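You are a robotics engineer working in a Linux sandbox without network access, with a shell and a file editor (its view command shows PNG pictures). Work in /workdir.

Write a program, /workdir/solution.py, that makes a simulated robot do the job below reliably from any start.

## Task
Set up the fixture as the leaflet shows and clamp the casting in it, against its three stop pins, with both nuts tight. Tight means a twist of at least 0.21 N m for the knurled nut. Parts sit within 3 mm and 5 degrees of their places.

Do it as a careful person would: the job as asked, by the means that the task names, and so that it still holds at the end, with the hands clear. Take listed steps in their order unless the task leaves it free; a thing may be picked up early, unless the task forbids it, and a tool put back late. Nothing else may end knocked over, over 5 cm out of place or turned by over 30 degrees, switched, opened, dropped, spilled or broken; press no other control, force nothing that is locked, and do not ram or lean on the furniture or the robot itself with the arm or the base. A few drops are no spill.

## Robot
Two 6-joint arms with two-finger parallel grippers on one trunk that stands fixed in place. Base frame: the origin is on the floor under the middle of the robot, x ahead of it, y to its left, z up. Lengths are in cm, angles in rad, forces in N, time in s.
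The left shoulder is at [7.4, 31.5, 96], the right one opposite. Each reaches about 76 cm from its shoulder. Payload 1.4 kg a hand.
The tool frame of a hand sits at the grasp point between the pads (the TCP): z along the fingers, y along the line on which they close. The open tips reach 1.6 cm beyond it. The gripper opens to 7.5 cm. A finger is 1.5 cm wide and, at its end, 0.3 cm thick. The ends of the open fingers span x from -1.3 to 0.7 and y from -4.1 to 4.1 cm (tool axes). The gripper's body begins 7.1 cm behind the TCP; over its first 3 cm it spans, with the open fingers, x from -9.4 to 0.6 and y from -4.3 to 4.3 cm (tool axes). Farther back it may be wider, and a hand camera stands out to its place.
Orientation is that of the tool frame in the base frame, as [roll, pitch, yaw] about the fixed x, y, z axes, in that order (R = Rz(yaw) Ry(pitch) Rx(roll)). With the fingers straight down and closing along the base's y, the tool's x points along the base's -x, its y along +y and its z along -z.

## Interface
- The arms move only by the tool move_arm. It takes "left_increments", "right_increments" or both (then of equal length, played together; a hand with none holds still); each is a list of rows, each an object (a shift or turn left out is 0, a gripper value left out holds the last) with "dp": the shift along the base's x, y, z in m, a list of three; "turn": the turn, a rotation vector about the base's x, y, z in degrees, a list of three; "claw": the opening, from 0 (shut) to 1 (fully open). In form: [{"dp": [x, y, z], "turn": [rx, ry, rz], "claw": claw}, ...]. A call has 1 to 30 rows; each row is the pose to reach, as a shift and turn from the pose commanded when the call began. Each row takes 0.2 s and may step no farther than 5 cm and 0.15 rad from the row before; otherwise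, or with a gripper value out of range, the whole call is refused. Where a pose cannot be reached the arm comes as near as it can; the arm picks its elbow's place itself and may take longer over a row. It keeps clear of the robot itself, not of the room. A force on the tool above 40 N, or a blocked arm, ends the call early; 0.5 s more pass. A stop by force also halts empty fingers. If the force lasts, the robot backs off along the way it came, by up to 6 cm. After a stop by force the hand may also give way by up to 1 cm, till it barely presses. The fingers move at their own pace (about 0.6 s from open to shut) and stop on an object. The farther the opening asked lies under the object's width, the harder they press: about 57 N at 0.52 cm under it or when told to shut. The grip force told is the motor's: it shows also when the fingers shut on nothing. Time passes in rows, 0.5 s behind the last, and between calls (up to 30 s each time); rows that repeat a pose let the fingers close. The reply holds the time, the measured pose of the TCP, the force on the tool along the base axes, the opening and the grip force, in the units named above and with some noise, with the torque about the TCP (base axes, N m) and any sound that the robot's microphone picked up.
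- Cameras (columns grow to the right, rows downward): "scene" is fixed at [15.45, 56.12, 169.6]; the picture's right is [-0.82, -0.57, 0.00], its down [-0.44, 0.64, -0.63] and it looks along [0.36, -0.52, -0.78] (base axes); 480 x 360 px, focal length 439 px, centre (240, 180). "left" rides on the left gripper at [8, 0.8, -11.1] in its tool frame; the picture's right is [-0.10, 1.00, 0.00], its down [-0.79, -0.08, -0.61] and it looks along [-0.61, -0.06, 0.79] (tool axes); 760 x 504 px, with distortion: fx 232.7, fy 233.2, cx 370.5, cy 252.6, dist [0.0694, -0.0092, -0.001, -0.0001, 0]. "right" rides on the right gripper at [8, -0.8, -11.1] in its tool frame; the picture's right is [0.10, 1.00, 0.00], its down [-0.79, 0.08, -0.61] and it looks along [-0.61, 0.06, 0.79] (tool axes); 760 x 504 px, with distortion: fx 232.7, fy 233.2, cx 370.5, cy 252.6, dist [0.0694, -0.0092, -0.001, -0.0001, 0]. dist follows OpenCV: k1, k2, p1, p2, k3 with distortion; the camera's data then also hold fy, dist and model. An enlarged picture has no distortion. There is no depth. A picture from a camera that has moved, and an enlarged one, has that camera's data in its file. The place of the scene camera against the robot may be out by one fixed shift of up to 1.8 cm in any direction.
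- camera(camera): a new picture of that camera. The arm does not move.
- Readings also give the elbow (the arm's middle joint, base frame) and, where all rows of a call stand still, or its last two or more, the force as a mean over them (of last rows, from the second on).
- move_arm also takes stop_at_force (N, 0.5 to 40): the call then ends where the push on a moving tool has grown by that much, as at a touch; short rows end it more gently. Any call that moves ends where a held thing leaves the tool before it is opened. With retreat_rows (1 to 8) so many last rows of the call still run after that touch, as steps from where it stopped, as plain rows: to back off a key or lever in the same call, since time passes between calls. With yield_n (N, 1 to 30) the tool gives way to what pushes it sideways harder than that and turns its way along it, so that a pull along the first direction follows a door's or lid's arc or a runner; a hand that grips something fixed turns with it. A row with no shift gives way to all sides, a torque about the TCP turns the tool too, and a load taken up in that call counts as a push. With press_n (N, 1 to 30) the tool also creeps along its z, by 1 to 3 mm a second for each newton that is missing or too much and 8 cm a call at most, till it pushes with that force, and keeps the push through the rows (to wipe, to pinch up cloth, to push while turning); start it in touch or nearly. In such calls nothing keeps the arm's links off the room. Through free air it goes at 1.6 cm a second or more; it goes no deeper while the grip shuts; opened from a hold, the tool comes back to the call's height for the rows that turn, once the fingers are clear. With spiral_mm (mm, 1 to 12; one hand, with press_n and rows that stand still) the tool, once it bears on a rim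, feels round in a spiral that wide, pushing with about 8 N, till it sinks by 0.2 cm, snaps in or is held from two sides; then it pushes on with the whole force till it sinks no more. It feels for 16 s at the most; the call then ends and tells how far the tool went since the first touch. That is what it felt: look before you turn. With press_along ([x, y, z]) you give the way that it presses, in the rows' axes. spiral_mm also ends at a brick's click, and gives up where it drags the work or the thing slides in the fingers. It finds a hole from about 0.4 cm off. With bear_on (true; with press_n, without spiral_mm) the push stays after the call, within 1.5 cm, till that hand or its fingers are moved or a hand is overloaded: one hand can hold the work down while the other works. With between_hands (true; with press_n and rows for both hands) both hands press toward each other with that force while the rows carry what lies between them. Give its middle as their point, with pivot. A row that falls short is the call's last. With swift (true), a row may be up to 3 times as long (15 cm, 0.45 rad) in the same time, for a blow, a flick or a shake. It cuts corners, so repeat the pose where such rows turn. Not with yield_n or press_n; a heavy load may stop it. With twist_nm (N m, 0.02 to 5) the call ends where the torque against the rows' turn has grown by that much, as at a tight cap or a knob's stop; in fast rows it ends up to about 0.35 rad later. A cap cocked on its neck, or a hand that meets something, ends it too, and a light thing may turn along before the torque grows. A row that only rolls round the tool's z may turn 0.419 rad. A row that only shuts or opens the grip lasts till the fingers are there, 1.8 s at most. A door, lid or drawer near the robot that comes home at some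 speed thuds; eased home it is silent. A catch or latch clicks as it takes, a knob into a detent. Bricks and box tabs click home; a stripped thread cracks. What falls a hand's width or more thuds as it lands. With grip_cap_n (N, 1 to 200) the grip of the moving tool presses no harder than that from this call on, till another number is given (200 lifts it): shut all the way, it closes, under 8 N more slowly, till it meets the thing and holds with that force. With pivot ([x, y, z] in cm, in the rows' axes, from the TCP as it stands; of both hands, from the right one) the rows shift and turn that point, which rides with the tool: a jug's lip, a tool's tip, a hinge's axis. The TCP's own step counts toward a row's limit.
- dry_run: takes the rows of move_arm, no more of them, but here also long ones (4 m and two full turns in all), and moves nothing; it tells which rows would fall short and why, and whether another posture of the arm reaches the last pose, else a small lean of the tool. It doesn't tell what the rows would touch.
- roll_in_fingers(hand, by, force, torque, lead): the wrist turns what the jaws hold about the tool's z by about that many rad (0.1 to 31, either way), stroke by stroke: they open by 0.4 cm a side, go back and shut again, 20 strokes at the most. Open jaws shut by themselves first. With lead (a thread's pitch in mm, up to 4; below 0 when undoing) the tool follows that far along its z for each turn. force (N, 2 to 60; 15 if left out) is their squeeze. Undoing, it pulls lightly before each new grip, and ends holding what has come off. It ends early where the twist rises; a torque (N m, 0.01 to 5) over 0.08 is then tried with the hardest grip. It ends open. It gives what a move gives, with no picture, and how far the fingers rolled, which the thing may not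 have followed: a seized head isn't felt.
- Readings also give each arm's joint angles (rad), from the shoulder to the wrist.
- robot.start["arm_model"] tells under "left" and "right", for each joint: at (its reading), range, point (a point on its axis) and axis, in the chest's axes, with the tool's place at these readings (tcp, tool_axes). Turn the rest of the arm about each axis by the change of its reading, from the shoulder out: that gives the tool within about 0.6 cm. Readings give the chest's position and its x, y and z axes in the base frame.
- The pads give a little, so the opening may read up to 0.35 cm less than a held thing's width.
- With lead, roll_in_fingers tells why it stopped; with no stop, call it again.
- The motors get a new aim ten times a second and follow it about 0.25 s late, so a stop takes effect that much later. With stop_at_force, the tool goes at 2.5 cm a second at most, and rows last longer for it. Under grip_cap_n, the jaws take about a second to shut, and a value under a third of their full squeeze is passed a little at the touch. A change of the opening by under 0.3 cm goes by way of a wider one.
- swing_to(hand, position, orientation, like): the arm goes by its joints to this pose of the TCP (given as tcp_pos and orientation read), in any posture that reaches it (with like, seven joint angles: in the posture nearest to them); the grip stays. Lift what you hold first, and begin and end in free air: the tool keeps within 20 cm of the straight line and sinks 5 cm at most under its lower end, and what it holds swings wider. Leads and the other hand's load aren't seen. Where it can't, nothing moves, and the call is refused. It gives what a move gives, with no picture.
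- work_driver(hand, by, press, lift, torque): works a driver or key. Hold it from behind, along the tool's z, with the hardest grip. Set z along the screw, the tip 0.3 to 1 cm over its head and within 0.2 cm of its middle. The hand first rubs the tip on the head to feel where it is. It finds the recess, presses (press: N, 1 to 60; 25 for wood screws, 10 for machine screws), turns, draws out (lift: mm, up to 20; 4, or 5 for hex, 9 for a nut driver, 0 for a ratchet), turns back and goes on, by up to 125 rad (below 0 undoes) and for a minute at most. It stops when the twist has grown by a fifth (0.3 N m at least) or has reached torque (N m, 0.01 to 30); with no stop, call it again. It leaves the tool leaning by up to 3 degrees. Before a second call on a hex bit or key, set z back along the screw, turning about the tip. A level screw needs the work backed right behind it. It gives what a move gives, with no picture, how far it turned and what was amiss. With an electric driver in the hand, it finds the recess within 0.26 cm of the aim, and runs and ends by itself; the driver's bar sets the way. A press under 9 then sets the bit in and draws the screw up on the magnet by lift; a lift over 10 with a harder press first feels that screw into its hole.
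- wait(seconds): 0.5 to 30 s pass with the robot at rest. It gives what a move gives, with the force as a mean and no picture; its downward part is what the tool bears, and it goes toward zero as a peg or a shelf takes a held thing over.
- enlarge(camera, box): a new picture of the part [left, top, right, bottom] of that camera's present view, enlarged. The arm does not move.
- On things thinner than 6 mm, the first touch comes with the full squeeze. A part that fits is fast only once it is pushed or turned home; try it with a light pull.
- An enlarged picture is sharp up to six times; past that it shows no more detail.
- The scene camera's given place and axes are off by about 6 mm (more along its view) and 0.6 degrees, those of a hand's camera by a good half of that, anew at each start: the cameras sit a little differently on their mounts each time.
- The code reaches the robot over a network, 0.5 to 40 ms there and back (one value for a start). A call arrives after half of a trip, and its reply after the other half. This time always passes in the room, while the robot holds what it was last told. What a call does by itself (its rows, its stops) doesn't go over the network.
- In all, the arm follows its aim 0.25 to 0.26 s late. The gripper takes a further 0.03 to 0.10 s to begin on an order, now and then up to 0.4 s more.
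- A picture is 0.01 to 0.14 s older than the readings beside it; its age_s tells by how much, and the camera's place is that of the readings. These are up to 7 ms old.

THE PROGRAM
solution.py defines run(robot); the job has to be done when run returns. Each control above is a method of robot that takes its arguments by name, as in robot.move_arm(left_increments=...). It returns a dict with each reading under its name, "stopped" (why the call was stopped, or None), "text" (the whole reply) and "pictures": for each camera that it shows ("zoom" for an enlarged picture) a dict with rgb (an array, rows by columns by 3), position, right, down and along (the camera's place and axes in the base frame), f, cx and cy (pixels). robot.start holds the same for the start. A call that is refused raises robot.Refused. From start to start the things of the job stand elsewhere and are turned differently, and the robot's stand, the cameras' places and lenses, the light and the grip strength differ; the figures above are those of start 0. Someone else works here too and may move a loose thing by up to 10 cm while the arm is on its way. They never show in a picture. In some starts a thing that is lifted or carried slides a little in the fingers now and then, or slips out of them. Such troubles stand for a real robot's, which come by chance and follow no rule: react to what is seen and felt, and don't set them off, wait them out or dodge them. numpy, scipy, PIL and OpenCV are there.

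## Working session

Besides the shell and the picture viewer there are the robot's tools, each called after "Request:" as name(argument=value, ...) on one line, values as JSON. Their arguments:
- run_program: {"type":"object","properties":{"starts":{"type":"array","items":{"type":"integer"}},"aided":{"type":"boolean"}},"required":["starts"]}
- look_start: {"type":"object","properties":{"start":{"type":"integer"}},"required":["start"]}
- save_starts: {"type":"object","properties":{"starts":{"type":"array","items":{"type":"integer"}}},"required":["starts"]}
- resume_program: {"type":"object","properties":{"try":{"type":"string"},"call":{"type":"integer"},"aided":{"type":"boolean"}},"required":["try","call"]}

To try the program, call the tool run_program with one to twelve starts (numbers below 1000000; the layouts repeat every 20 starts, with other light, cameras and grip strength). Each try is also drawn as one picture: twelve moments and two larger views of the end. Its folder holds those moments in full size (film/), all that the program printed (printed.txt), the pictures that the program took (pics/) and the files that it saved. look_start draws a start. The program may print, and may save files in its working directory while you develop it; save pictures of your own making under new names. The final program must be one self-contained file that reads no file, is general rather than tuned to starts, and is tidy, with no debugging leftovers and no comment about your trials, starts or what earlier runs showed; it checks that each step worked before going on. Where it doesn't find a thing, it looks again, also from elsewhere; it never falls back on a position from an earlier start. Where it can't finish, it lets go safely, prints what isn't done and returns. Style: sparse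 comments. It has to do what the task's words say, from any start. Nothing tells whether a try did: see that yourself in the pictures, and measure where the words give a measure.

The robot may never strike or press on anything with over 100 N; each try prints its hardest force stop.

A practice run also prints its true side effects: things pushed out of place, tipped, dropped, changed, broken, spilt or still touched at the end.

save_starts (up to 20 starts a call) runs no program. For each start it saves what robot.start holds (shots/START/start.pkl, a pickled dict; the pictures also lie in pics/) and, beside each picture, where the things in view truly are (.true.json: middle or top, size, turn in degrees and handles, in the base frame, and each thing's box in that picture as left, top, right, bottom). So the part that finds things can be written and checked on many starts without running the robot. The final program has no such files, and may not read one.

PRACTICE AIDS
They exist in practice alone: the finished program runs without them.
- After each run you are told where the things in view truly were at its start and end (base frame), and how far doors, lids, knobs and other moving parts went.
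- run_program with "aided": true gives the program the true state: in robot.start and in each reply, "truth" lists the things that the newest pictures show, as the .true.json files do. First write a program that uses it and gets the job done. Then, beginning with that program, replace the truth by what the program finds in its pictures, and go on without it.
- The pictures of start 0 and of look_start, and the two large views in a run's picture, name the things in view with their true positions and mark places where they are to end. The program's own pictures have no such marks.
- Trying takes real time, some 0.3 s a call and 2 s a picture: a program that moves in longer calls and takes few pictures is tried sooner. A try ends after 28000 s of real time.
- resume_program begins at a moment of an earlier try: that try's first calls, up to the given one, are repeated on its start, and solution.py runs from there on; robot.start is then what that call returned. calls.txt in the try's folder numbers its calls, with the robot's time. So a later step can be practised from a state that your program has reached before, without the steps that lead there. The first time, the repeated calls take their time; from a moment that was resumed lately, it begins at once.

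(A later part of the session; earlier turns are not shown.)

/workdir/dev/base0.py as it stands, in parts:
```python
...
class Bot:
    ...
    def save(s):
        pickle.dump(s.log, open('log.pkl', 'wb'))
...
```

```bash
cd /workdir; cat src/c_vision.py
```

```text
# ---------------------------------------------------------------- pictures

class View:
    """A picture with the pose of its camera (x right, y down, z along)."""

    def __init__(self, picture, pose):
        self.pose = pose
        self.rgb = picture['rgb']
        self.f = vec(picture['f'], picture.get('fy', picture['f']))
        self.centre = vec(picture['cx'], picture['cy']) - 0.5
        self.dist = picture.get('dist')
        self.size = vec(*self.rgb.shape[1::-1])
        self.bright = np.percentile(self.rgb[::4, ::4], 90)
        self.tone = cv2.GaussianBlur(self.rgb.astype(np.float32) + 40, (0, 0), 0.7)

    def project(self, points, pose=None):
        pose = pose or self.pose
        local = (points - pose.p) @ pose.R
        xy = local[..., :2] / np.maximum(local[..., 2:], 0.05)
        if self.dist is not None:
            k1, k2, p1, p2 = self.dist[:4]
            x, y = xy[..., 0], xy[..., 1]
            r = np.minimum(x * x + y * y, 4.5)
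            s = 1 + k1 * r + k2 * r * r
            xy = np.stack([x * s + 2 * p1 * x * y + p2 * (r + 2 * x * x),
                           y * s + 2 * p2 * x * y + p1 * (r + 2 * y * y)], -1)
        return xy * self.f + self.centre

    def rays(self, pixels):
        xy = (np.asarray(pixels, float).reshape(-1, 2) - self.centre) / self.f
        if self.dist is not None:
            xy = cv2.undistortPointsIter(xy[:, None], np.eye(3), np.array(self.dist, float),
                                         None, None, (3, 20, 1e-9))[:, 0]
        return np.c_[xy, np.ones(len(xy))] @ self.pose.R.T

    def on_plane(self, pixels, height):
        rays = self.rays(pixels)
        return self.pose.p + rays * (height - self.pose.p[2]) / np.minimum(rays[:, 2:], -1e-3)

    def scale(self, point):
        """Pixels per cm at a point."""
        return self.f[0] / max((point - self.pose.p) @ self.pose.R[:, 2], 1.0)

    def shows(self, pixels):
        return ((pixels > 2) & (pixels < self.size - 3)).all(-1)

    def colour(self, points):
        pixels = self.project(points)
        pixels = pixels[self.shows(pixels)]
        return np.median(sample(self.rgb, pixels[None])[0], 0) if len(pixels) else None


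def sample(image, pixels):
    return cv2.remap(image, pixels.astype(np.float32), None, cv2.INTER_LINEAR,
                     borderMode=cv2.BORDER_REPLICATE)


def edge_field(tone, blur, floor=0.012):
    """Edge directions as doubled angles, of length near 1 on an edge of any contrast."""
    gx, gy = (cv2.Sobel(np.log(tone), cv2.CV_32F, a, b) / 8 for a, b in ((1, 0), (0, 1)))
    xx, yy, xy = (gx * gx).mean(2), (gy * gy).mean(2), (gx * gy).mean(2)
    field = np.dstack([xx - yy, 2 * xy]) / (xx + yy + floor ** 2)[..., None]
    return cv2.GaussianBlur(field, (0, 0), blur)


def doubled(normals):
    return np.stack([normals[..., 0] ** 2 - normals[..., 1] ** 2,
                     2 * normals[..., 0] * normals[..., 1]], -1)


def image_normals(view, points, tangents, camera=None):
    pixels = view.project(points, camera)
    along = unit(view.project(points + 0.01 * tangents, camera) - pixels)
    return pixels, along[..., ::-1] * vec(-1, 1)


def agreement(view, field, points, tangents, shifts, camera=None):
    """How well an enlarged picture's edges agree with a shape's, for each shift of the shape."""
    camera = camera or view.pose
    lens = camera.R @ np.array([[view.f[0], 0, 0], [0, view.f[1], 0], [*view.centre, 1]])
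    u, v, depth = (np.float32(a)[:, None] + np.float32(b)
                   for a, b in zip((shifts @ lens).T, ((points - camera.p) @ lens).T))
    depth = np.maximum(depth, 0.1)
    normals = doubled(image_normals(view, points, tangents, camera)[1])
    found = cv2.remap(field, u / depth, v / depth, cv2.INTER_NEAREST)
    return found.reshape(len(shifts), -1) @ np.float32(normals).ravel() / len(points)


def edge_offsets(view, pixels, normals, reach, rising):
    """How far along each normal the likeliest edge lies, and how strong it is."""
    steps = np.arange(-np.ceil(reach) - 1, np.ceil(reach) + 1.1, 0.5)
    line = pixels[:, None] + normals[:, None] * steps[:, None]
    side = normals[:, None, ::-1] * vec(-1, 1)
    profile = sum(sample(view.tone, line + k * side) for k in (-1.2, 0, 1.2)) / 3
    change = profile[:, 2:] - profile[:, :-2]
    slope = np.sqrt((change ** 2).mean(2)) * ~(rising[:, None] & (change.sum(2) < 0))
    before, here, after = slope[:, :-2], slope[:, 1:-1], slope[:, 2:]
    steps = steps[2:-2]
    contrast = here / profile[:, 2:-2].mean(2)
    merit = np.sqrt(contrast) * ((here >= before) & (here > after)) * np.exp(-0.7 * (steps / reach) ** 2)
    rows, best = np.arange(len(pixels)), merit.argmax(1)
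    a, b, c = before[rows, best], here[rows, best], after[rows, best]
    offsets = steps[best] + np.clip(0.25 * (a - c) / np.minimum(a - 2 * b + c, -1e-9), -0.25, 0.25)
    return offsets, contrast[rows, best] * (merit[rows, best] > 0)


class Fit:
    def __init__(self, values, spread, support, count):
        self.values, self.spread, self.support, self.count = values, spread, support, count


def fit_edges(view, model, sigma, reaches, start=None, painted=False):
    """Finds the values for which a model's edges lie on the picture's.

    model(values, frozen) gives the edge points, their tangents, the camera's pose and what it
    needs to give the same points again for values nearby. The values' prior is 0 +- sigma.
    Painted edges lie at height 0 and have their bright side to the right.
    """
    sigma = np.asarray(sigma, float)
    values = np.zeros(len(sigma)) if start is None else np.array(start, float)
    spread, support, count = np.diag(sigma ** 2), 0.0, 0
    for reach in reaches:
        points, tangents, camera, frozen = model(values, None)
        pixels, normals = image_normals(view, points, tangents, camera)
        keep = view.shows(pixels)
        if keep.sum() < 12:
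            return Fit(values, np.diag(sigma ** 2), 0.0, 0)
        pixels, normals = pixels[keep], normals[keep]
        offsets, strength = edge_offsets(view, pixels, normals, reach, painted & (points[keep, 2] == 0))
        slopes = []
        for step in np.diag(sigma * 1e-3):
            points, _, camera, _ = model(values + step, frozen)
            slopes.append(((view.project(points[keep], camera) - pixels) * normals).sum(1) * 1e3)
        slopes = np.array(slopes).T
        trust = np.clip((strength - 0.004) / 0.02, 0, 1)
        change, noise = np.zeros(len(sigma)), max(reach / 4, 0.5)
        for width in (4, 2, 1, 1):
            miss = offsets - slopes @ change
            weight = trust / (1 + (miss / (width * noise)) ** 2) ** 2 / (3 * noise) ** 2
            normal = slopes.T @ (slopes * weight[:, None]) + np.eye(len(sigma))
            change = np.linalg.solve(normal, slopes.T @ (weight * offsets) - values / sigma)
        values = values + change * sigma
        spread = np.linalg.inv(normal) * np.outer(sigma, sigma)
        agree = (np.abs(offsets - slopes @ change) < max(1.0, reach / 2.5)) & (strength > 0.009)
        support, count = float(agree.mean()), int(agree.sum())
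    return Fit(values, spread, support, count)


def camera_pose(picture):
    return Pose(picture['position'], frame(picture['right'], picture['down'], picture['along']))


def reaches(first):
    """Search widths in pixels, from wide to narrow."""
    first = float(np.clip(first, 3, 40))
    return [first, *np.geomspace(first, 1.5, 3 + int(np.log2(first / 1.5) * 1.3))]


def fit_body(view, body, pivot, axes, sigma, others, reach):
    """Fits a body's pose: a shift along the given axes and a turn about them, through the pivot."""
    start = body.pose
    spacing = float(np.clip(4 / view.scale(pivot), 0.08, 0.4))

    def posed(values):
        return start.turned_about(pivot, axes @ values[3:]).moved(axes @ values[:3])

    def model(values, frozen):
        pose = posed(values)
        frozen = frozen or Body(body.solids, pose).edges(view.pose.p, spacing, others, 0.08)
        return pose(frozen[0]), frozen[1] @ pose.R.T, view.pose, frozen

    fit = fit_edges(view, model, sigma, reaches(reach * view.scale(pivot)))
    fit.pose = posed(fit.values)
    return fit


def likely_poses(view, solids, middle, half, turns, step, others=()):
    """Scored poses of a shape within a square round a point, the best first."""
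    field = edge_field(view.tone, max(0.55 * step * view.scale(middle), 0.7))
    tiles = int(np.ceil(half / (25 * step)))
    steps = np.arange(-half / tiles, half / tiles + step / 2, step)
    grid = np.stack(np.meshgrid(steps, steps, [0]), -1).reshape(-1, 3)
    found = []
    for tile in itertools.product(*[np.linspace(-half, half, 2 * tiles + 1)[1::2]] * 2, [0]):
        if not view.shows(view.project(middle + tile + grid[::7])).any():
            continue
        for turn in turns:
            pose = Pose(middle + tile, turn)
            points, tangents = Body(solids, pose).edges(view.pose.p, 3 * step, others)
            if len(points) < 10:
                continue
            some = np.linspace(0, len(points) - 1, min(len(points), 90)).astype(int)
            scores = agreement(view, field, pose(points[some]), tangents[some] @ turn.T, grid)
            square = scores.reshape(len(steps), -1)
            peaks = np.flatnonzero((square == cv2.dilate(square, np.ones((7, 7)))) & (square > 0.12))
            found += [(float(scores[k]), pose.moved(grid[k])) for k in peaks]
    return sorted(found, key=lambda entry: -entry[0])
```

```bash
cd /workdir; cat src/e_arm.py
```

```text
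# ---------------------------------------------------------------- the arms

JOINTS = [0, 1, 3, 4, 5, 6]
STIFFNESS = vec(80, 80, 80, 20, 10, 10) * 100
FRICTION = np.radians([0.28, 0.8, 0.45, 0.42, 0.38, 0.32])
SCATTER = np.radians([0.08, 0.16, 0.35, 0.26, 0.11, 0.07])
BACKLASH = np.radians([0.155, 0, 0, 0, 0, 0])
ELBOW_BENT = 0.4


class Chain:
    """An arm's six joints, from the robot's own model."""

    def __init__(self, model, chest):
        self.home = np.array(model['at'])[JOINTS]
        self.low, self.high = np.array(model['range'])[JOINTS].T + vec(0.07, -0.07)[:, None]
        self.low[2] = ELBOW_BENT
        self.points = chest(np.array(model['point'])[JOINTS])
        self.axes = unit(np.array(model['axis'])[JOINTS]) @ chest.R.T
        self.tool = chest * Pose(model['tcp'], frame(*model['tool_axes']))

    def forward(self, angles):
        """The tool's pose and its Jacobian."""
        link, axes, points = Pose(), np.zeros((6, 3)), np.zeros((6, 3))
        for k, turn in enumerate(self.axes * (angles - self.home)[:, None]):
            axes[k], points[k] = link.R @ self.axes[k], link(self.points[k])
            matrix = rot(turn)
            link = link * Pose(self.points[k] - matrix @ self.points[k], matrix)
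        pose = link * self.tool
        return pose, np.vstack([np.cross(axes, pose.p - points).T, axes.T])

    def solve(self, goal, angles):
        """The joint angles nearest to a pose, and what they miss it by. The place counts most."""
        weights = vec(1, 1, 1, 6, 6, 6)
        for _ in range(40):
            pose, jacobian = self.forward(angles)
            miss, jacobian = pose.to(goal) * weights, jacobian * weights[:, None]
            free = np.ones(6)
            for _ in range(2):
                used = jacobian * free
                step = np.linalg.solve(used.T @ used + 0.3 * np.eye(6), used.T @ miss)
                free *= ~((angles <= self.low) & (step < 0) | (angles >= self.high) & (step > 0))
                if free.all():
                    break
            if np.abs(step).max() < 2e-5:
                break
            angles = np.clip(angles + step / max(1, np.abs(step).max() / 0.3), self.low, self.high)
        return angles, norm(miss)


class Friction:
    """How far each joint's aim has to lead it before it moves: a middle and a half width."""

    def __init__(self):
        self.state = np.c_[np.zeros(6), FRICTION]
        self.spread = np.diag([0.3, 0.3]) ** 2 * FRICTION[:, None, None] ** 2

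    def lead(self, way):
        return self.state[:, 0] + way * self.state[:, 1]

    def learn(self, way, lead, travel):
        drift = np.diag([0.03 ** 2 + 0.15 ** 2 * travel, 0.02 ** 2 + 0.08 ** 2 * travel])
        self.spread += drift * FRICTION[:, None, None] ** 2
        for k in np.flatnonzero(way):
            row = vec(1, way[k])
            gain = self.spread[k] @ row / (row @ self.spread[k] @ row + (1.2 * SCATTER[k]) ** 2)
            self.state[k] += gain * np.clip(lead[k] - row @ self.state[k], -3 * SCATTER[k], 3 * SCATTER[k])
            self.spread[k] -= np.outer(gain, row @ self.spread[k])
        self.state[:, 1] = np.clip(self.state[:, 1], 0.5 * FRICTION, 2.5 * FRICTION)


class Arm:
    """Moves an arm in the plate's frame. Pictures of the plate correct what the motors read."""

    def __init__(self, robot, side, base):
        start = robot.start
        self.robot, self.side, self.base = robot, side, base
        self.sign = 1 if side == 'left' else -1
        self.chain = Chain(start['arm_model'][side], Pose(start['chest position'], frame(*start['chest axes'])))
        self.reading = start
        self.motors = self.read_motors()
        self.aim, self.lag, self.adrift = self.motors.copy(), np.zeros(6), True
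        self.friction = Friction()
        self.opening = OPENING
        self.lens = start['pictures'][side]
        self.mount = self.read_pose().inverse() * camera_pose(self.lens)
        self.casing = [box(vec(7.6, 0.8 * self.sign - 1.4, -13.6), vec(10.5, 0.8 * self.sign + 1.4, -10.7)),
                       box(vec(0, 0.8 * self.sign - 0.7, -16), vec(9.5, 0.8 * self.sign + 0.7, -12))]
        # Errors: six joint offsets, six sags, then the shift and turn of the base.
        self.errors = np.zeros(12)
        self.spread = np.diag(np.r_[np.radians([0.5, 0.7, 0.7, 2, 2, 2, 0.01, 0.8, 0.8, 1.5, 1.5, 1.5]),
                                    1.5, 1.5, 1.5, np.radians([0.3, 0.3, 2])] ** 2)
        self.held, self.in_hand, self.load = None, None, 0.0

    def read(self, name):
        return np.array(self.reading[f'{self.side}_{name}'], float)

    def read_pose(self):
        return Pose(self.read('tcp_pos'), Rotation.from_euler('xyz', self.read('orientation')).as_matrix())

    def read_motors(self):
        """The joint angles, refined by the tool's place, which is told with more digits."""
        angles = self.read('joint angles')[JOINTS]
        pose, jacobian = self.chain.forward(angles)
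        slopes = jacobian[:3]
        return angles + slopes.T @ np.linalg.solve(slopes @ slopes.T + 400 * np.eye(3), self.read('tcp_pos') - pose.p)

    def error_terms(self, angles):
        return np.c_[np.eye(6), np.diag(self.chain.forward(angles)[1][2] / vec(50, 50, 50, 20, 20, 20))]

    @property
    def angles(self):
        return self.motors + self.lag + self.error_terms(self.motors) @ self.errors

    @property
    def pose(self):
        return self.base * self.chain.forward(self.angles)[0]

    def jacobian(self, point, angles=None):
        """How the joints shift and turn a point of the tool's frame."""
        pose, jacobian = self.chain.forward(self.angles if angles is None else angles)
        shift, turn = self.base.R @ jacobian[:3], self.base.R @ jacobian[3:]
        return np.vstack([shift + np.cross(turn.T, self.base.R @ pose.R @ point).T, turn])

    def hand(self, pose=None, opening=None):
        opening = float(self.read('gripper_width')) if opening is None else opening
        return Body(hand_solids(round(opening, 1)) + self.casing, pose or self.pose)

    def solve(self, goal, start=None):
        return self.chain.solve(self.base.inverse() * goal, self.angles if start is None else start)

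    def facing(self, point):
        """The heading from the shoulder to a point."""
        return bearing(point - self.base(self.chain.points[0]))

    # -- pictures

    def look(self, point=None, half_width=None):
        """A picture, enlarged round a point if one is given."""
        camera = self.pose * self.mount
        if point is None:
            return View(self.robot.camera(camera=self.side)['pictures'][self.side], camera)
        whole = View(self.lens, camera)
        half = np.clip(half_width * whole.scale(point), whole.size[0] / 12, 300) * whole.size / whole.size[0]
        middle = np.clip(whole.project(point), half, whole.size - half)
        picture = self.robot.enlarge(camera=self.side, box=[round(v) for v in (*middle - half, *middle + half)])
        return View(picture['pictures']['zoom'], camera)

    def doubt(self, camera):
        """How the errors move the camera, and the spread of its pose."""
        lever = np.cross(np.eye(3), camera.p - self.base.p).T
        slopes = np.c_[self.jacobian(self.mount.p) @ self.error_terms(self.motors),
                       np.block([[np.eye(3), lever], [np.zeros((3, 3)), np.eye(3)]])]
        return slopes, slopes @ self.spread @ slopes.T + np.diag([0.005] * 3 + [0.0003] * 3) ** 2

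    def correct(self, camera, change, remaining):
        """Takes in a measured change to the camera's pose, with the spread that remains."""
        slopes, spread = self.doubt(camera)
        gain = self.spread @ slopes.T @ np.linalg.inv(spread)
        self.spread -= gain @ (spread - remaining) @ gain.T
        update = gain @ change
        self.errors += update[:12]
        self.base = self.base.moved(update[12:15], update[15:])

    def unsettle(self, degrees):
        self.spread[:6, :6] += np.diag(np.radians(degrees * vec(0.4, 0.4, 0.4, 1, 1, 1)) ** 2)

    # -- motion

    def take_reading(self, reading):
        self.reading = reading
        moved = self.read_motors() - self.motors
        self.motors = self.motors + moved
        self.lag = np.clip(self.lag - moved, -BACKLASH, BACKLASH)
        self.unsettle(0.03 + 0.6 * np.sqrt(norm(moved)) * min(1, 10 * norm(moved)))

    def anchor(self):
        """Commands the present pose outright, so that later increments start from a known pose."""
        aim = self.motors + self.friction.lead(0) + self.bearing_lead(self.angles, None)
        pose = self.chain.forward(aim)[0]
        try:
            self.take_reading(self.robot.swing_to(hand=self.side, position=list(pose.p), like=list(np.insert(aim, 2, 0)),
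                                                  orientation=list(Rotation.from_matrix(pose.R).as_euler('xyz'))))
            self.aim, self.adrift = aim, False
        except self.robot.Refused:
            pass

    def send(self, aims, opening=None, **options):
        self.opening = self.opening if opening is None else opening
        aims = self.spaced(aims)
        for first in range(0, len(aims), 30):
            start, rows = self.chain.forward(self.aim)[0], []
            for self.aim in aims[first:first + 30]:
                change = start.to(self.chain.forward(self.aim)[0])
                rows.append({'dp': list(change[:3] / 100), 'turn': list(np.degrees(change[3:])),
                             'claw': float(np.clip(self.opening / OPENING, 0, 1))})
            self.take_reading(self.robot.move_arm(**{f'{self.side}_increments': rows}, **options))
            if self.reading['stopped']:
                self.aim, self.adrift = self.motors + self.friction.lead(0), True
            if self.held and self.read('gripper_width') < self.held.kind.width - 0.9:
                raise Lost(f'the {self.held.kind.name} has slipped out of the fingers')
            if self.reading['stopped']:
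                return False
        return True

    def bearing_lead(self, angles, push):
        """The lead that carries the load and makes a push: a point of the tool's frame and its wrench."""
        torque = np.zeros(6)
        if self.load:
            torque += self.jacobian(self.in_hand(self.held.kind.balance), angles)[2] * self.load
        if push:
            torque += self.jacobian(push[0], angles).T @ np.pad(push[1], (0, 6 - len(push[1])))
        return torque / STIFFNESS

    def drive(self, path, touching=False, push=None, opening=None, **options):
        """Leads the joints along a path of angles, with friction and backlash taken up ahead."""
        before, start, lag, way, aims = self.angles, self.motors, self.lag, np.zeros(6), []
        offset = self.error_terms(self.motors) @ self.errors
        for angles in path:
            way = np.clip(way + (angles - before) / (0.6 * SCATTER), -1, 1)
            lag = np.where(np.abs(way) == 1, -way * BACKLASH, lag)
            offset = self.error_terms(angles - offset) @ self.errors
            before, bearing_lead = angles, self.bearing_lead(angles, push)
            aims.append(angles - offset - lag + self.friction.lead(way) + bearing_lead)
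        if not self.send(aims + aims[-1:], opening, **options):
            return False
        if not touching and not push:
            slid = (np.abs(way) == 1) & ((np.abs(self.motors - start) > 0.5 * SCATTER) | (np.abs(path[-1] - self.angles) > SCATTER))
            self.friction.learn(way * slid, self.aim - self.motors - bearing_lead, norm(self.motors - start))
        return True

    def relax(self, opening=None):
        """Takes all push off the tool where it stands."""
        self.drive([self.angles], touching=True, opening=opening)

    def wiggle(self, push, degrees):
        """Rocks the wrist round in a small circle while pushing."""
        middle = self.motors + self.friction.lead(vec(0, 1, 0, 0, 0, 0)) + self.bearing_lead(self.angles, push)
        size = self.friction.state[:, 1] + np.radians(degrees) * vec(0, 0, 0, 1, 1.6, 0)
        self.send([middle + size * vec(0, 0, 0, np.cos(angle), np.sin(angle), 0)
                   for angle in np.arange(7) * np.pi / 3] + [middle])

    def spaced(self, aims):
        result = [self.aim]
        for aim in aims:
            change = self.chain.forward(result[-1])[0].to(self.chain.forward(aim)[0])
            result += list(np.linspace(result[-1], aim, 2 + int(max(norm(change[:3]) / 4, norm(change[3:]) / 0.12)))[1:])
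        return result[1:]

    def line(self, goal, step=1.5, start=None):
        """Joint angles along a straight line."""
        path = [self.angles if start is None else start]
        first = self.base * self.chain.forward(path[0])[0]
        change = first.to(goal)
        count = 1 + int(max(norm(change[:3]) / step, norm(change[3:]) / 0.1))
        for share in np.arange(1, count + 1) / count:
            path.append(self.solve(first.moved(share * change[:3], share * change[3:]), path[-1])[0])
        return path[1:]

    def go(self, goal, step=1.5, **options):
        return self.drive(self.line(goal, step), **options)

    def route(self, goal, height):
        """Joint angles that lead up to a height, across and down to a goal."""
        here = self.pose
        up = self.line(here.moved(Z * max(height - here.p[2], 0)), 2.5)
        over = self.solve(goal.moved(Z * max(height - goal.p[2], 0)), up[-1])[0]
        across = np.linspace(up[-1], over, 2 + int(max(np.abs(over - up[-1]) * vec(16, 16, 12, 10, 10, 10))))
        return up + list(across[1:]) + self.line(goal, 2.0, over)

    def travel(self, goal, height, opening=None):
        for _ in range(3):
            if self.adrift:
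                if self.pose.p[2] < height:
                    self.go(self.pose.moved((height - self.pose.p[2]) * Z), touching=True)
                self.anchor()
            if self.drive(self.route(goal, height), opening=opening):
                return
        raise Trouble(f'the {self.side} arm is blocked')

    def miss(self, goal, point):
        here = self.pose
        return np.r_[goal(point) - here(point), here.to(goal)[3:]]

    def nudge(self, goal, point, tolerance):
        """One fine step toward a pose, by the joints that make it most surely.

        The tolerance holds for the shift of a point of the tool's frame and for the turn.
        """
        miss, jacobian = self.miss(goal, point) / tolerance, self.jacobian(point) / tolerance[:, None]
        leverage = np.linalg.norm(jacobian, axis=0)
        options = []
        for free in itertools.product((0, 1), repeat=6):
            used = jacobian * free
            step = np.linalg.solve(used.T @ used + np.diag((0.1 * leverage) ** 2), used.T @ miss)
            doubt = np.hypot(0.6 * SCATTER + 0.3 * BACKLASH, 0.1 * step) * free
            options.append((norm(used @ step - miss) ** 2 + norm(leverage * doubt) ** 2, free, step))
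        _, free, step = min(options)
        return any(free) and self.drive([self.angles + step])

    def settle(self, goal, point, tolerance, tries=6):
        for _ in range(tries):
            miss = self.miss(goal, point) / tolerance
            if norm(miss[:2]) < 1.2 and np.abs(miss[2:]).max() < 1.5 or not self.nudge(goal, point, tolerance):
                break

    def grip(self, opening, **options):
        self.send([self.aim] * 3, opening, **options)
        return float(self.read('gripper_width'))
```

```bash
cd /workdir; cat src/f_sight.py
```

```text
# ---------------------------------------------------------------- what is where

WORKPLACE = vec(48, 0, 76)
VIEWPOINTS = [(42, 27, 96), (44, 14, 94), (40, 38, 94), (49, 22, 93), (35, 20, 96)]


class Cell:
    """The two arms and all that is known about the bench."""

    def __init__(self, robot):
        self.robot = robot
        self.left, self.right = (Arm(robot, side, Pose(-WORKPLACE)) for side in ('left', 'right'))
        self.studs = [Body(STUD, Pose((x, y, 0))) for x, y in STUDS]
        self.loose, self.placed = [], []

    def bodies(self, *but):
        return [body for body in self.studs + self.placed + self.loose if not any(body is b for b in but)]

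    def screens(self, arm, *but):
        """All that can hide something from a hand's camera."""
        if arm.held:
            arm.held.pose = arm.pose * arm.in_hand
        hand = arm.hand()
        hand.solids = hand.solids[:6]
        return [hand] + self.bodies(*but) + [held for held in [arm.held] if held and held not in but]

    def calibrate(self, arm, view):
        """Finds from the fingers' outlines how the camera sits on the hand."""
        points, tangents = finger_edges(float(arm.read('gripper_width')))
        shifts = np.mgrid[-1:1:0.06, -1:1:0.06, -1.8:1.81:0.15].reshape(3, -1).T
        scores = agreement(view, edge_field(view.tone, 2.5), points, tangents, -shifts @ arm.mount.R.T, arm.mount)

        def model(values, _):
            return points, tangents, arm.mount * Pose(values[:3], rot(values[3:])), None

        fit = fit_edges(view, model, [0.3, 0.3, 0.6] + [0.004] * 3, reaches(7), np.r_[shifts[scores.argmax()], 0, 0, 0])
        if fit.support > 0.6:
            arm.mount = model(fit.values, None)[2]
        view.pose = arm.pose * arm.mount
        return fit.support > 0.6

    def register(self, arm, view, search=False):
        """Corrects the arm's and the view's pose by what the view shows of the plate."""
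        camera, screens = arm.pose * arm.mount, self.screens(arm)
        root = np.linalg.cholesky(arm.doubt(camera)[1])
        near = np.clip(view.on_plane(view.size / 2, 0)[0], -12, 12)
        spacing = float(np.clip(6 / view.scale(near), 0.15, 0.4))

        def model(values, frozen):
            pose = camera.moved(*np.split(root @ values, 2))
            if not frozen:
                points, tangents = PLATE.edges(pose.p, spacing, screens, 0.15)
                curves = [(points[points[:, 2] == 0], tangents[points[:, 2] == 0])]
                for stud in self.studs:
                    points, tangents = stud.edges(pose.p, spacing, [s for s in screens if s is not stud], 0.1)
                    curves.append((stud.pose(points[points[:, 2] > 0.1]), tangents[points[:, 2] > 0.1]))
                frozen = joined(curves)
            return *frozen, pose, frozen

        start = np.zeros(6)
        blur = norm(np.c_[np.eye(3), np.cross(np.eye(3), near - camera.p).T] @ root)
        if search or blur > 0.35:
            view.pose = camera
            rings, pixels = spot_rings(view, spot_plate(view, vec(0, 0, 0), 6, range(-9, 10, 3))[1] if search else Pose())
            if len(rings) > 2:
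                start, blur = least_squares(
                    lambda v: np.r_[(view.project(rings, camera.moved(*np.split(root @ v, 2))) - pixels).ravel()
                                    / (0.1 * view.scale(near)), 0.3 * v], start, loss='soft_l1').x, 0.12
        fit = fit_edges(view, model, np.ones(6), reaches((0.15 + 2 * blur) * view.scale(near)), start, painted=True)
        good = fit.support > 0.55 and fit.count > 40
        if good:
            arm.correct(camera, root @ fit.values, root @ fit.spread @ root.T)
        view.pose = arm.pose * arm.mount
        return good

    def take_viewpoint(self, arm, number):
        point = arm.base(vec(1, arm.sign, 1) * VIEWPOINTS[number % len(VIEWPOINTS)])
        arm.travel(pinching(point, arm.facing(point), 15), point[2] - 3)

    def view_plate(self, arm, search=False):
        """Looks down on the plate."""
        point = vec(0, 0, 16)
        arm.travel(pinching(point, arm.facing(point) / 2, 25), 15)
        view = arm.look(vec(-2, 0, 0), 26)
        return view if self.register(arm, view, search) or self.register(arm, view, True) else None

    def find_plate(self, arm):
        calibrated, guess = False, arm.base
        for number in range(len(VIEWPOINTS)):
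            arm.base = guess
            self.take_viewpoint(arm, number)
            calibrated = calibrated or self.calibrate(arm, arm.look(arm.pose(0.5 * Z), 6.5))
            score, plate = spot_plate(arm.look(), vec(0, 0, 0), 12, range(-180, 180, 5))
            arm.base = plate.inverse() * arm.base
            if score > 0.25 and calibrated and self.view_plate(arm, search=True):
                return
        raise Trouble(f'the {arm.side} hand does not find the plate')

    def fit_thing(self, arm, view, thing, shift, lift, lean, reach, *but):
        turn = 1e-4 if thing.kind.round else 0.08
        pivot = thing.pose(Z * thing.kind.grip)
        fit = fit_body(view, thing, pivot, np.eye(3), [shift, shift, lift, lean, lean, turn],
                       self.screens(arm, thing, *but) + [box_under(thing.pose.p[2] - 0.2)], reach)
        if not thing.kind.shows_in(view, fit.pose):
            fit.support = 0.0
        return fit

    def scan(self, arm, view, kinds, middle, half):
        """The things of these kinds that a view shows within a square."""
        found, step = [], float(np.clip(2 / view.scale(middle), 0.08, 0.2))
        for kind in kinds:
            for rest in kind.rests:
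                poses = likely_poses(view, kind.solids, vec(*middle[:2], rest), half,
                                     [yawed(turn) for turn in kind.turns], step * max(1, kind.size / 4) ** 0.5,
                                     [box_under(rest - 0.1)])
                tried = []
                for score, pose in poses[:40]:
                    if len(tried) > 5 or any(norm(pose.p - p) < 1 for p in tried) or not kind.shows_in(view, pose):
                        continue
                    tried.append(pose.p)
                    fit = self.fit_thing(arm, view, Thing(kind, pose), 0.3, 0.1, 0.01, 0.25)
                    found.append((fit.support + score, fit.support, Thing(kind, fit.pose)))
        things = []
        for merit, support, thing in sorted(found, key=lambda entry: -entry[0]):
            if merit > 0.95 and not any(thing.overlaps(other) for other in things):
                thing.merit, thing.support = merit, support
                things.append(thing)
        return things

    def survey(self, arm, kinds, number=0):
        """Notes the loose things on an arm's side of the plate."""
        self.take_viewpoint(arm, number)
        self.register(arm, arm.look(vec(0, 0, 0), 20))
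        middle = vec(-2, 30 * arm.sign, -1)
        self.loose = [thing for thing in self.loose if thing.kind not in kinds]
        self.loose += self.scan(arm, arm.look(middle, 21), kinds, middle, 17)

    def find_again(self, arm, thing, within):
        """Measures a loose thing from close by. Tells whether it is still there."""
        kind = thing.kind
        middle = thing.corners().mean(0)
        view = arm.look(middle, kind.size * 0.7 + within + 1.5)
        poses = [thing.pose]
        if within > 0.5:
            poses = [pose for _, pose in likely_poses(view, kind.solids, thing.pose.p, within, [thing.pose.R], 0.08,
                                                      [box_under(thing.pose.p[2] - 0.1)])[:3]]
        fits = [self.fit_thing(arm, view, Thing(kind, pose), 0.5, 0.4, 0.025, 0.25, thing) for pose in poses]
        best = max(fits, key=lambda fit: fit.support, default=None)
        if best is None or best.support < 0.5:
            return False
        thing.pose = best.pose
        return True

    def fit_held(self, arm, view, search=False):
        """Measures how the held thing sits in the fingers. A search also finds it after a slide."""
        thing, tool = arm.held, arm.pose
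        thing.pose = tool * arm.in_hand
        screens, pinch = self.screens(arm, thing), tool(PINCH)
        sag = 0.06 if thing.kind.weight else 0.015

        def fitted(pose, loose):
            return fit_body(view, Body(thing.solids, pose), pinch, tool.R,
                            [0.1 * loose, 0.07, 0.1 * loose, sag, 0.03 * loose, sag], screens, 0.1 + 0.08 * loose)

        best = fitted(thing.pose, 1)
        if search and best.support < 0.85 or best.support < 0.45:
            field = edge_field(view.tone, max(0.05 * view.scale(pinch), 0.7))
            shifts = np.mgrid[-1.2:1.21:0.08, 0:1, -1.2:1.21:0.08].reshape(3, -1).T @ tool.R.T
            guesses = []
            for turn in np.radians(range(-24, 25, 6)):
                pose = thing.pose.turned_about(pinch, tool.R[:, 1] * turn)
                points, tangents = Body(thing.solids, pose).edges(view.pose.p, thing.kind.size / 25, screens[:1])
                scores = agreement(view, field, pose(points), tangents @ pose.R.T, shifts)
                guesses.append((scores.max(), pose.moved(shifts[scores.argmax()])))
            for _, pose in sorted(guesses, key=lambda guess: -guess[0])[:2]:
                fit = fitted(pose, 3)
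                fit.support -= 0.08
                best = max(best, fit, key=lambda fit: fit.support)
        if best.support > 0.45:
            thing.pose, arm.in_hand = best.pose, tool.inverse() * best.pose
        return best.support > 0.45


def box_under(height):
    return Body([box((-90, -90, height - 5), (90, 90, height))], Pose())
```

```bash
cd /workdir; cat src/g_hands.py
```

```text
# ---------------------------------------------------------------- picking and placing

CARRY = 13.0
FINE = np.r_[0.055, 0.055, 0.12, np.radians([1.0, 1.0, 1.2])]
ROUGH = np.r_[0.1, 0.1, 0.07, np.radians([1.2, 1.2, 1.5])]
SEARCH = [(0, 0), (0, 0), (0, 0), (0.17, 0), (-0.17, 0), (0, 0.17), (0, -0.17), (0, 0), (0.3, 0), (-0.3, 0)]


class Stance:
    """How the hand stands at a thing: the fingers' heading and tilt, and how wide they open."""

    def __init__(self, heading, tilt, opening, merit):
        self.heading, self.tilt, self.opening, self.merit = heading, tilt, opening, merit


class Handler(Cell):
    def obstacles(self, point, *but):
        return np.vstack([body.wires() for body in self.bodies(*but) if norm(body.pose.p - point) < 24] + [point - 50 * Z])

    def stance(self, arm, thing, pose, headings, tilt, obstacles):
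        """The stance at a thing's pose that leaves the most reach, room and sight."""
        kind, options = thing.kind, []
        point = pose(Z * kind.grip)
        angles = arm.solve(pinching(point, arm.facing(point), 40))[0]
        for heading in headings:
            tool = pinching(point, heading, tilt)
            low, miss = arm.solve(tool, angles)
            if miss < 0.05:
                high, miss = arm.solve(tool.moved(4 * Z), low)
                low[2] = min(low[2], high[2])
            merit = -5 * miss - 0.003 * abs(wrap(heading - arm.facing(point))) - 2 * max(0, 0.7 - low[2])
            if miss > 0.2:
                options.append(Stance(heading, tilt, kind.width + 1.2, merit - 1))
                continue
            eye = (tool.moved(1.5 * Z) * arm.mount).p
            near = pose(np.c_[circle(0, 0, 0.6, 6), np.zeros(6)])
            merit -= 0.5 * max([body.hides(near, eye, 0).mean() for body in self.bodies(thing)
                                if body.distance(pose.p) > 0.6], default=0)
            room = {spare: min(arm.hand(tool, min(kind.width + spare, OPENING)).distance(obstacles).min(), 0.8)
                    for spare in (0, 1.2, 2.0)}
            spare = 2.0 if room[2.0] > 0.6 else 1.2
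            options.append(Stance(heading, tilt, min(kind.width + spare, OPENING), merit + min(room[0], room[spare])))
        return max(options, key=lambda stance: stance.merit)

    def plan(self, arm, thing, seat, flip=0):
        """The stances at a thing and at its seat. They share their tilt."""
        ends, plans = [], []
        for pose in (thing.pose, seat):
            headings = arm.facing(pose.p) + np.arange(-45, 46, 15) if thing.kind.round else [wrap(pose.yaw + flip)]
            ends.append((pose, headings, self.obstacles(pose.p, thing)))
        for tilt in range(8, 45, 3):
            plans.append([self.stance(arm, thing, pose, headings, tilt, obstacles) for pose, headings, obstacles in ends])
            if min(stance.merit for stance in plans[-1]) > 0.68:
                break
        return max(plans, key=lambda plan: min(stance.merit for stance in plan) - 0.003 * plan[0].tilt)

    def pick(self, arm, thing, stance):
        kind, yaw = thing.kind, thing.pose.yaw

        def grasp(lift):
            turn = 0 if kind.round else wrap(thing.pose.yaw - yaw)
            return pinching(thing.pose(Z * kind.grip) + lift * Z, stance.heading + turn, stance.tilt)

        arm.travel(grasp(kind.high - kind.grip + 2.5), CARRY, stance.opening)
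        if not self.find_again(arm, thing, 1.8):
            return False
        over = grasp(kind.high - kind.grip + 0.7)
        arm.drive(arm.line(over) + arm.line(grasp(0.6), 0.8, arm.solve(over)[0]))
        if not self.find_again(arm, thing, 0.4):
            return False
        arm.settle(grasp(0), PINCH, ROUGH)
        in_hand = arm.pose.inverse() * thing.pose
        if abs(arm.grip(0) - kind.width + 0.15) > 0.5:
            arm.grip(stance.opening)
            return False
        self.loose.remove(thing)
        arm.held, arm.in_hand, arm.load = thing, in_hand.moved(-Y * in_hand(Z * kind.grip)[1]), kind.weight
        arm.go(arm.pose.moved(2.5 * Z), 0.7, touching=True)
        return True

    def carrying(self, arm, seat, stance):
        """The tool's pose that has the held thing at a seat."""
        if not arm.held.kind.round:
            return seat * arm.in_hand.inverse()
        axes = attitude(stance.heading, stance.tilt)
        axes = rot(np.cross(axes @ arm.in_hand.R[:, 2], Z)) @ axes
        return Pose(seat.p - axes @ arm.in_hand.p, axes)

    def watch(self, arm, margin=3.5, search=False):
        """Measures the plate and the held thing in one picture."""
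        thing = arm.held
        thing.pose = arm.pose * arm.in_hand
        view = arm.look(thing.corners().mean(0) - 0.5 * Z, thing.kind.size * 0.6 + margin)
        seen = self.register(arm, view)
        return self.fit_held(arm, view, search) and seen

    def bring(self, arm, seat, stance, lift):
        arm.travel(self.carrying(arm, seat.moved(lift * Z), stance), CARRY)
        self.watch(arm, 9, search=True)

    def line_up(self, arm, pose, stance):
        """Brings the held thing to a pose, by eye."""
        for _ in range(4):
            seen = self.watch(arm)
            goal, tip = self.carrying(arm, pose, stance), arm.in_hand(Z * arm.held.kind.low)
            near = norm(arm.miss(goal, tip)[:3]) < 0.3
            arm.settle(goal, tip, FINE)
            if seen and near:
                return

    def lift_of(self, arm, seat):
        return (arm.pose * arm.in_hand).p[2] - seat.p[2]

    def lower(self, arm, seat, stance, lift, force):
        push = arm.in_hand(Z * arm.held.kind.low), -force * Z
        arm.go(self.carrying(arm, seat.moved(lift * Z), stance), 0.6, push=push)
        return push

    def enter(self, arm, seat, stance, entry):
        """Gets the held thing into its hole or onto its stud, which it meets at the entry's height over the seat."""
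        bias = np.zeros(3)
        for offset in SEARCH:
            aim = seat.moved(bias + yawed(stance.heading) @ vec(*offset, 0))
            self.line_up(arm, aim.moved((entry + 0.25) * Z), stance)
            push = self.lower(arm, aim, stance, entry - 0.25, 2.0)
            if self.lift_of(arm, aim) > entry - 0.45:
                arm.wiggle(push, 0.7)
            if self.lift_of(arm, aim) < entry - 0.45:
                return
            # It stands on the rim, so its height is known, and with that its distance from the camera.
            arm.relax()
            if self.watch(arm):
                if self.lift_of(arm, aim) < entry - 0.45:
                    return
                ray = unit((arm.pose * arm.in_hand)(Z * arm.held.kind.low) - (arm.pose * arm.mount).p)
                bias = ray / ray[2] * np.clip(self.lift_of(arm, seat) - entry + 0.08, -0.25, 0.25)
            arm.go(self.carrying(arm, seat.moved(bias + (entry + 0.35) * Z), stance))
        raise Trouble(f'the {arm.held.kind.name} does not go into its place')

    def let_go(self, arm, stance):
        thing, arm.load = arm.held, 0.0
        arm.relax()
        thing.pose, arm.held = arm.pose * arm.in_hand, None
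        arm.grip(stance.opening)
        arm.go(arm.pose.moved(max(thing.kind.high - thing.kind.grip + 1, 2.5) * Z), 0.8)
        return thing

    def inspect(self, arm, thing, seat):
        """Measures a thing that was put at a seat. Tells whether it is there or just above."""
        view = arm.look(Body(thing.solids, seat).corners().mean(0), thing.kind.size * 0.6 + 5)
        thing.pose = seat
        self.placed.append(thing)
        self.register(arm, view)
        self.placed.remove(thing)
        fits = [self.fit_thing(arm, view, Thing(thing.kind, seat.moved(lift * Z)), 0.1, 0.25, 0.02, 0.25)
                for lift in (0, 0.5, 1.0)]
        best = max(fits, key=lambda fit: fit.support - 0.1 * abs(fit.pose.p[2] - seat.p[2]))
        thing.pose = best.pose
        return best.support > 0.5
```

```bash
cd /workdir; tail -30 runs/014_start21/dbg.txt | cut -c1-220; ls runs/014_start21; cat runs/014_start21/printed.txt | tail
```

```text
036  again rest pad True 0.72* [ 0.01 -0.03 -0.05 -0.13  0.18 -0.00]
037   nudge [-0.08 -0.09 -0.71] -> [-0.08 -0.05 -0.04] [-0.10 -0.20  0.10]
038   grip 0 1.64 59.1 [ 0.02 -0.00 -0.00 -0.01 -0.03 -0.00]
039   go [ 0.30 -0.02  0.25 -0.09 -0.62 -0.06] F [-0.10 -0.10 -2.80]
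040   travel l [ 0.66 -0.05  0.55 -0.34 -1.26  0.41] elb 0.65 fr [-0.13  0.01 -0.22  0.05 -0.01 -0.13] [ 0.21  0.77  0.42  0.49  0.33  0.21]
041  reg l True 0.99 340 [-0.16  0.07 -0.06  0.03  0.02 -0.21]
041  held True 0.84* 0.88 0.88 [-0.08 -0.00  0.00 -0.00  0.37  0.00] at [-0.85 -5.91  0.91] 1.67 -39.46
042   go [ 0.11  0.00  0.10 -0.11 -0.31  0.23] F [-5.90  3.90  1.00]
043  reg l True 0.94 313 [ 0.09  0.03  0.06 -0.17 -0.13  0.09]
043  held True 0.76* [ 0.07  0.01 -0.08 -0.17  2.62  0.10] at [-0.16 -5.86  0.41] 2.72 -38.99
044   nudge [ 0.16 -0.14 -0.16] -> [-0.08  0.08 -0.18] [-1.10 -1.70 -0.10]
045   nudge [-0.08  0.08 -0.18] -> [-0.03  0.01 -0.00] [-1.40 -1.80  0.10]
046   nudge [-0.03  0.01 -0.00] -> [ 0.01 -0.01  0.02] [-1.40 -1.90  0.00]
046   nudge [ 0.01 -0.01  0.02] -> [ 0.01 -0.01  0.02] [-1.40 -1.90  0.00]
047   go [ 0.01 -0.02  1.06  0.01 -0.07  0.02] F [ 2.40 -3.00 -3.00]
047   lift 0.09 [-0.01  0.02]
047   lift 0.09 [-0.01  0.02]
048   go [ 0.05 -0.08  0.09 -0.05 -0.11 -0.13] F [ 1.70 -1.40  1.80]
048   lift 0.01 [-0.06  0.09]
048 LIFT 0.01
050   grip 3.8 3.85 0.1 [ 0.03 -0.02  0.02 -0.02 -0.05  0.00]
051   go [ 0.11 -0.07  0.52 -0.20 -0.25 -0.00] F [-0.10  0.10 -2.00]
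052  reg l True 0.99 318 [ 0.04  0.04 -0.11  0.07  0.04  0.04]
052 INSPECT rest pad True 0.75* 0.43 0.25 [-0.02  0.02 -0.02 -0.26 -0.19  0.00]
052 CHECKPOINT
052 PLAN rest pad [  6.77  27.28   0.00] [-3.90  3.50  0.00] h-4 t17 o3.8 m0.60 h-17 t17 o3.8 m0.38 4.99
053   travel l [ 0.20 -0.31  0.39 -0.51 -0.22 -0.28] elb 0.69 fr [-0.14  0.05 -0.37  0.20 -0.05 -0.09] [ 0.22  0.90  0.43  0.53  0.32  0.18]
054  again rest pad True 0.66* 0.48 0.32 [ 1.73  0.23  0.51 -1.00  0.61 -0.00]
056  again rest pad False 0.00 [ 0.00  0.00  0.00  0.00  0.00  0.00]
056 pick failed
calls.txt
ck_012.pkl
ck_032.pkl
ck_052.pkl
dbg.txt
film
film.png
log.pkl
o_006.jpg
o_009.jpg
o_011.jpg
o_012.jpg
o_014.jpg
o_016.jpg
o_021.jpg
o_023.jpg
o_026.jpg
o_032.jpg
o_034.jpg
o_036.jpg
o_041.jpg
o_043.jpg
o_052.jpg
o_054.jpg
pics
printed.txt
solution.py
```

```bash
cd /workdir; sed -n '150,400p' runs/014_start0/dbg.txt | grep -E "INSPECT|LIFT|STOP|TEXT|PLAN|grip" | cut -c1-200; ls runs/014_start0 | grep ck; cat dev/pic.py dev/mont.py dev/replay.py
```

```text
147 LIFT -0.1
149   grip 2.6 2.64 0.0 [ 0.00  0.00  0.01  0.00 -0.01  0.00]
151 INSPECT stop pin True 0.82* 0.49 0.44 [ 0.09 -0.01 -0.04 -0.30 -0.58 -0.00]
151 PLAN stop pin [ 6.84 31.77 -0.01] [-2.00 -9.28  0.00] h1 t29 o3.4 m0.80 h-42 t29 o3.4 m0.78 1.97
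157   grip 0 1.28 57.5 [-0.01  0.00 -0.04  0.04  0.04 -0.10]
168 LIFT -0.19
170   grip 3.4 3.38 0.1 [-0.03 -0.02 -0.09 -0.05  0.11 -0.06]
172 INSPECT stop pin True 0.86* 0.84 0.45 [ 0.05 -0.04 -0.02 -0.09 -0.17 -0.00]
172 PLAN heel post [ 1.36 27.26 -0.01] [ 9.80  3.50  0.00] h-4 t38 o3.8 m0.80 h-10 t38 o3.8 m-0.12 3.99
179   grip 0 1.65 57.2 [ 0.02 -0.06  0.03 -0.17 -0.04 -0.14]
188 LIFT -0.12
190   grip 3.8 3.76 0.1 [-0.02  0.05 -0.15  0.05 -0.08  0.07]
192 INSPECT heel post True 0.72* 0.46 0.46 [ 0.00 -0.01 -0.02 -0.21  0.13 -0.00]
192 PLAN heel post [ 6.88 22.74 -0.01] [-9.80  3.50  0.00] h-8 t32 o3.8 m0.80 h-6 t32 o3.8 m0.71 3.66
198   grip 0 1.69 57.1 [ 0.16  0.02 -0.07  0.10 -0.37 -0.04]
207 LIFT 0.14
209   grip 3.8 3.77 0.2 [ 0.01  0.01  0.00  0.06 -0.02 -0.09]
211 INSPECT heel post True 0.78* 0.55 0.47 [-0.03  0.00 -0.00  0.13  0.41 -0.00]
ck_012.pkl
ck_032.pkl
ck_055.pkl
ck_078.pkl
ck_099.pkl
ck_151.pkl
ck_172.pkl
ck_192.pkl
ck_211.pkl
import sys,glob,os,pickle
sys.path.insert(0,'/workdir/dev')
def pics(d):
    start,log=pickle.load(open(d+'/log.pkl','rb'))
    P=sorted((f for f in glob.glob(d+'/pics/*.png') if '/000_' not in f),key=lambda f:int(os.path.basename(f).split('_')[0]))
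    return dict(zip([n+1 for n,l in enumerate(log) if l[2].get('pictures')],P))
if __name__=='__main__':
    import u
    P=pics(sys.argv[1]);u.montage([P[int(n)] for n in sys.argv[4:]],cols=int(sys.argv[2]),scale=float(sys.argv[3]))
import sys; sys.path.insert(0,'/workdir/dev')
from u import *
montage(sys.argv[3:],cols=int(sys.argv[1]),scale=float(sys.argv[2]))
# replay.py run_dir [solution]: feeds recorded replies to the current solution
import sys,pickle,glob,os,shutil,numpy as np
from PIL import Image
d=sys.argv[1];start,log=pickle.load(open(d+'/log.pkl','rb'))
PICS=sorted((f for f in glob.glob(d+'/pics/*.png') if '/000_' not in f),key=lambda f:int(os.path.basename(f).split('_')[0]))
class End(BaseException): pass
class R:
    Refused=type('Refused',(Exception,),{})
    def __init__(s): s.start=start;s.i=0
    def __getattr__(s,name):
        def call(**k):
            if name=='swing_to' and (s.i>=len(log) or log[s.i][0]!=name): raise s.Refused
            if name=='move_arm' and os.environ.get('SKIP') and s.i<len(log) and log[s.i][0]!=name: return s.last
            if name in('camera','enlarge'):
                while s.i<len(log) and log[s.i][0]=='move_arm' and os.environ.get('SKIP'): s.i+=1
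            if s.i>=len(log) or log[s.i][0]!=name: print('replay ends at',s.i,name);raise End
            r=dict(log[s.i][2]);s.i+=1
            if r.get('pictures'): r['pictures']={c:dict(p,rgb=np.array(Image.open(PICS.pop(0)).convert('RGB'))) for c,p in r['pictures'].items()}
            if name=='move_arm': s.last=r
            return r
        return call
g={};exec(compile(open('/workdir/solution.py').read(),'solution.py','exec'),g)
shutil.rmtree('/tmp/rp',ignore_errors=True);os.makedirs('/tmp/rp');g['DBG'].dir='/tmp/rp'
try: g['run'](R())
except End: pass
if os.environ.get('KEEP'):
    pickle.dump({n:(v.pose.p,v.pose.R) for n,(v,a) in g['DBG'].views.items()}|{a.side:(a.mount.p,a.mount.R) for v,a in g['DBG'].views.values()},open(d+'/views.pkl','wb'))
```

```bash
cd /workdir; python3 dev/pic.py runs/014_start21 2 0.8 54 56 && python3 - <<'E'
from PIL import Image
a=Image.open('/tmp/m.png');b=Image.open('/workdir/runs/014_start21/o_054.jpg');c=Image.open('/workdir/runs/014_start21/o_012.jpg')
print(a.size,b.size)
b=b.resize((a.size[0]//2,a.size[1]));c=c.resize(b.size)
m=Image.new('RGB',(a.size[0],a.size[1]*2));m.paste(a,(0,0));m.paste(b,(0,a.size[1]));m.paste(c,(a.size[0]//2,a.size[1]));m.save('/tmp/m.png')
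E
head -24 runs/014_start21/dbg.txt | cut -c1-900
```

```text
(1216, 404) (760, 505)
002   travel r [ 0.01  0.26 -0.03  0.63  0.06  0.10] elb 1.54 fr [ 0.04  0.03 -0.00 -0.01 -0.12  0.07] [ 0.25  0.77  0.45  0.43  0.28  0.26]
004   travel l [ 0.11  0.23  0.16  0.58 -0.42  0.25] elb 1.54 fr [-0.03 -0.07 -0.01 -0.01  0.12 -0.00] [ 0.25  0.75  0.46  0.43  0.28  0.32]
005   travel l [ 0.10 -0.03  0.08  0.06 -0.20  0.06] elb 1.54 fr [-0.01 -0.05 -0.01 -0.01  0.15 -0.00] [ 0.23  0.73  0.46  0.43  0.32  0.32]
006  cal l True 0.92 124 [ 0.36  0.02 -0.22  0.15 -0.08 -0.18]
008   travel l [ 0.05  0.03  0.06  0.11 -0.10 -0.18] elb 1.09 fr [-0.01 -0.03 -0.04  0.00  0.17 -0.07] [ 0.23  0.74  0.48  0.42  0.33  0.28]
009  reg l True 0.89 514 [-3.90  2.50  0.30 -3.24 -2.23  6.75]
010   travel l [-0.04 -0.07 -0.09 -0.39  0.26  0.07] elb 1.53 fr [-0.04  0.02 -0.04  0.02  0.07 -0.03] [ 0.24  0.70  0.48  0.43  0.40  0.24]
011  reg l True 0.78 649 [-0.34  0.05  0.58 -0.66 -0.84  0.19]
012  scan 4.04 rest pad [ 1.31 31.79 -0.00] -0 s0.98 m1.81; rest pad [  1.29  22.78   0.00] -0 s0.98 m1.80; rest pad [  6.77  27.28   0.00] -0 s0.98 m1.78; stop pin [ 1.30 18.27 -0.02] 0 s0.95 m1.59; knurled nut [-6.77 22.16 -1.98] 0 s0.83 m1.55; stop pin [ 6.81 18.26 -0.01] -0 s0.92 m1.48; heel post [ 6.84 22.76 -0.00] 0 s0.84 m1.46; stop pin [ 6.82 31.78 -0.01] -0 s0.89 m1.44; heel post [ 1.35 27.27 -0.01] 0 s0.76 m1.43; washer [ 2.23 39.83 -1.20] -0 s0.79 m1.35; washer [ 1.41 39.51 -0.21] 0 s0.79 m1.33; washer [ 7.58 39.83 -1.19] 0 s0.84 m1.33; washer [ 6.59 39.50 -0.21] -0 s0.83 m1.32; knurled nut [-13.62  16.54  -1.98] -0 s0.61 m1.30
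012 CHECKPOINT
012 PLAN rest pad [  1.29  22.78   0.00] [ 3.90  3.50  0.00] h-9 t32 o3.8 m0.80 h-13 t32 o3.8 m0.75 3.54
013   travel l [ 0.05 -0.01  0.09 -0.09 -0.15 -0.13] elb 1.7 fr [-0.05 -0.02 -0.04  0.01  0.02 -0.07] [ 0.24  0.68  0.48  0.44  0.37  0.22]
014  again rest pad True 0.77* 0.34 0.22 [ 0.45 -0.20 -0.18  0.25  0.07  0.00]
016  again rest pad True 0.64* [-0.04 -0.05  0.08 -0.43  0.26 -0.00]
017   nudge [-0.15  0.10 -0.60] -> [ 0.10 -0.05  0.08] [-0.20 -0.40 -0.10]
018   grip 0 1.67 58.8 [-0.01  0.03 -0.01  0.08 -0.06  0.06]
019   go [ 0.18  0.01  0.41 -0.04 -0.86  0.06] F [-1.10  0.30 -1.60]
020   travel l [ 0.11 -0.10  0.05 -0.12 -0.15 -0.13] elb 1.07 fr [-0.07  0.02 -0.09  0.06 -0.03 -0.15] [ 0.23  0.70  0.45  0.40  0.35  0.18]
021  reg l True 0.9 440 [-0.19  0.21 -0.24  0.48  0.21 -0.02]
021  held True 0.90* [-0.01  0.02 -0.05 -0.05  1.55  0.03] at [ 3.53  3.88  1.25] 2.11 -3.63
022   go [ 0.19 -0.19  0.16 -0.25 -0.50 -0.04] F [ 3.10 -2.20 -1.20]
023  reg l True 0.88 237 [ 0.03  0.10 -0.00  0.11  0.05  0.04]
023  held True 0.84* [ 0.05  0.00 -0.06  0.22  0.03 -0.15] at [ 3.64  3.82  0.25] 0.64 -3.7
024   nudge [ 0.26 -0.32  0.00] -> [ 0.18 -0.06 -0.03] [ 0.40 -0.50  0.30]
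```

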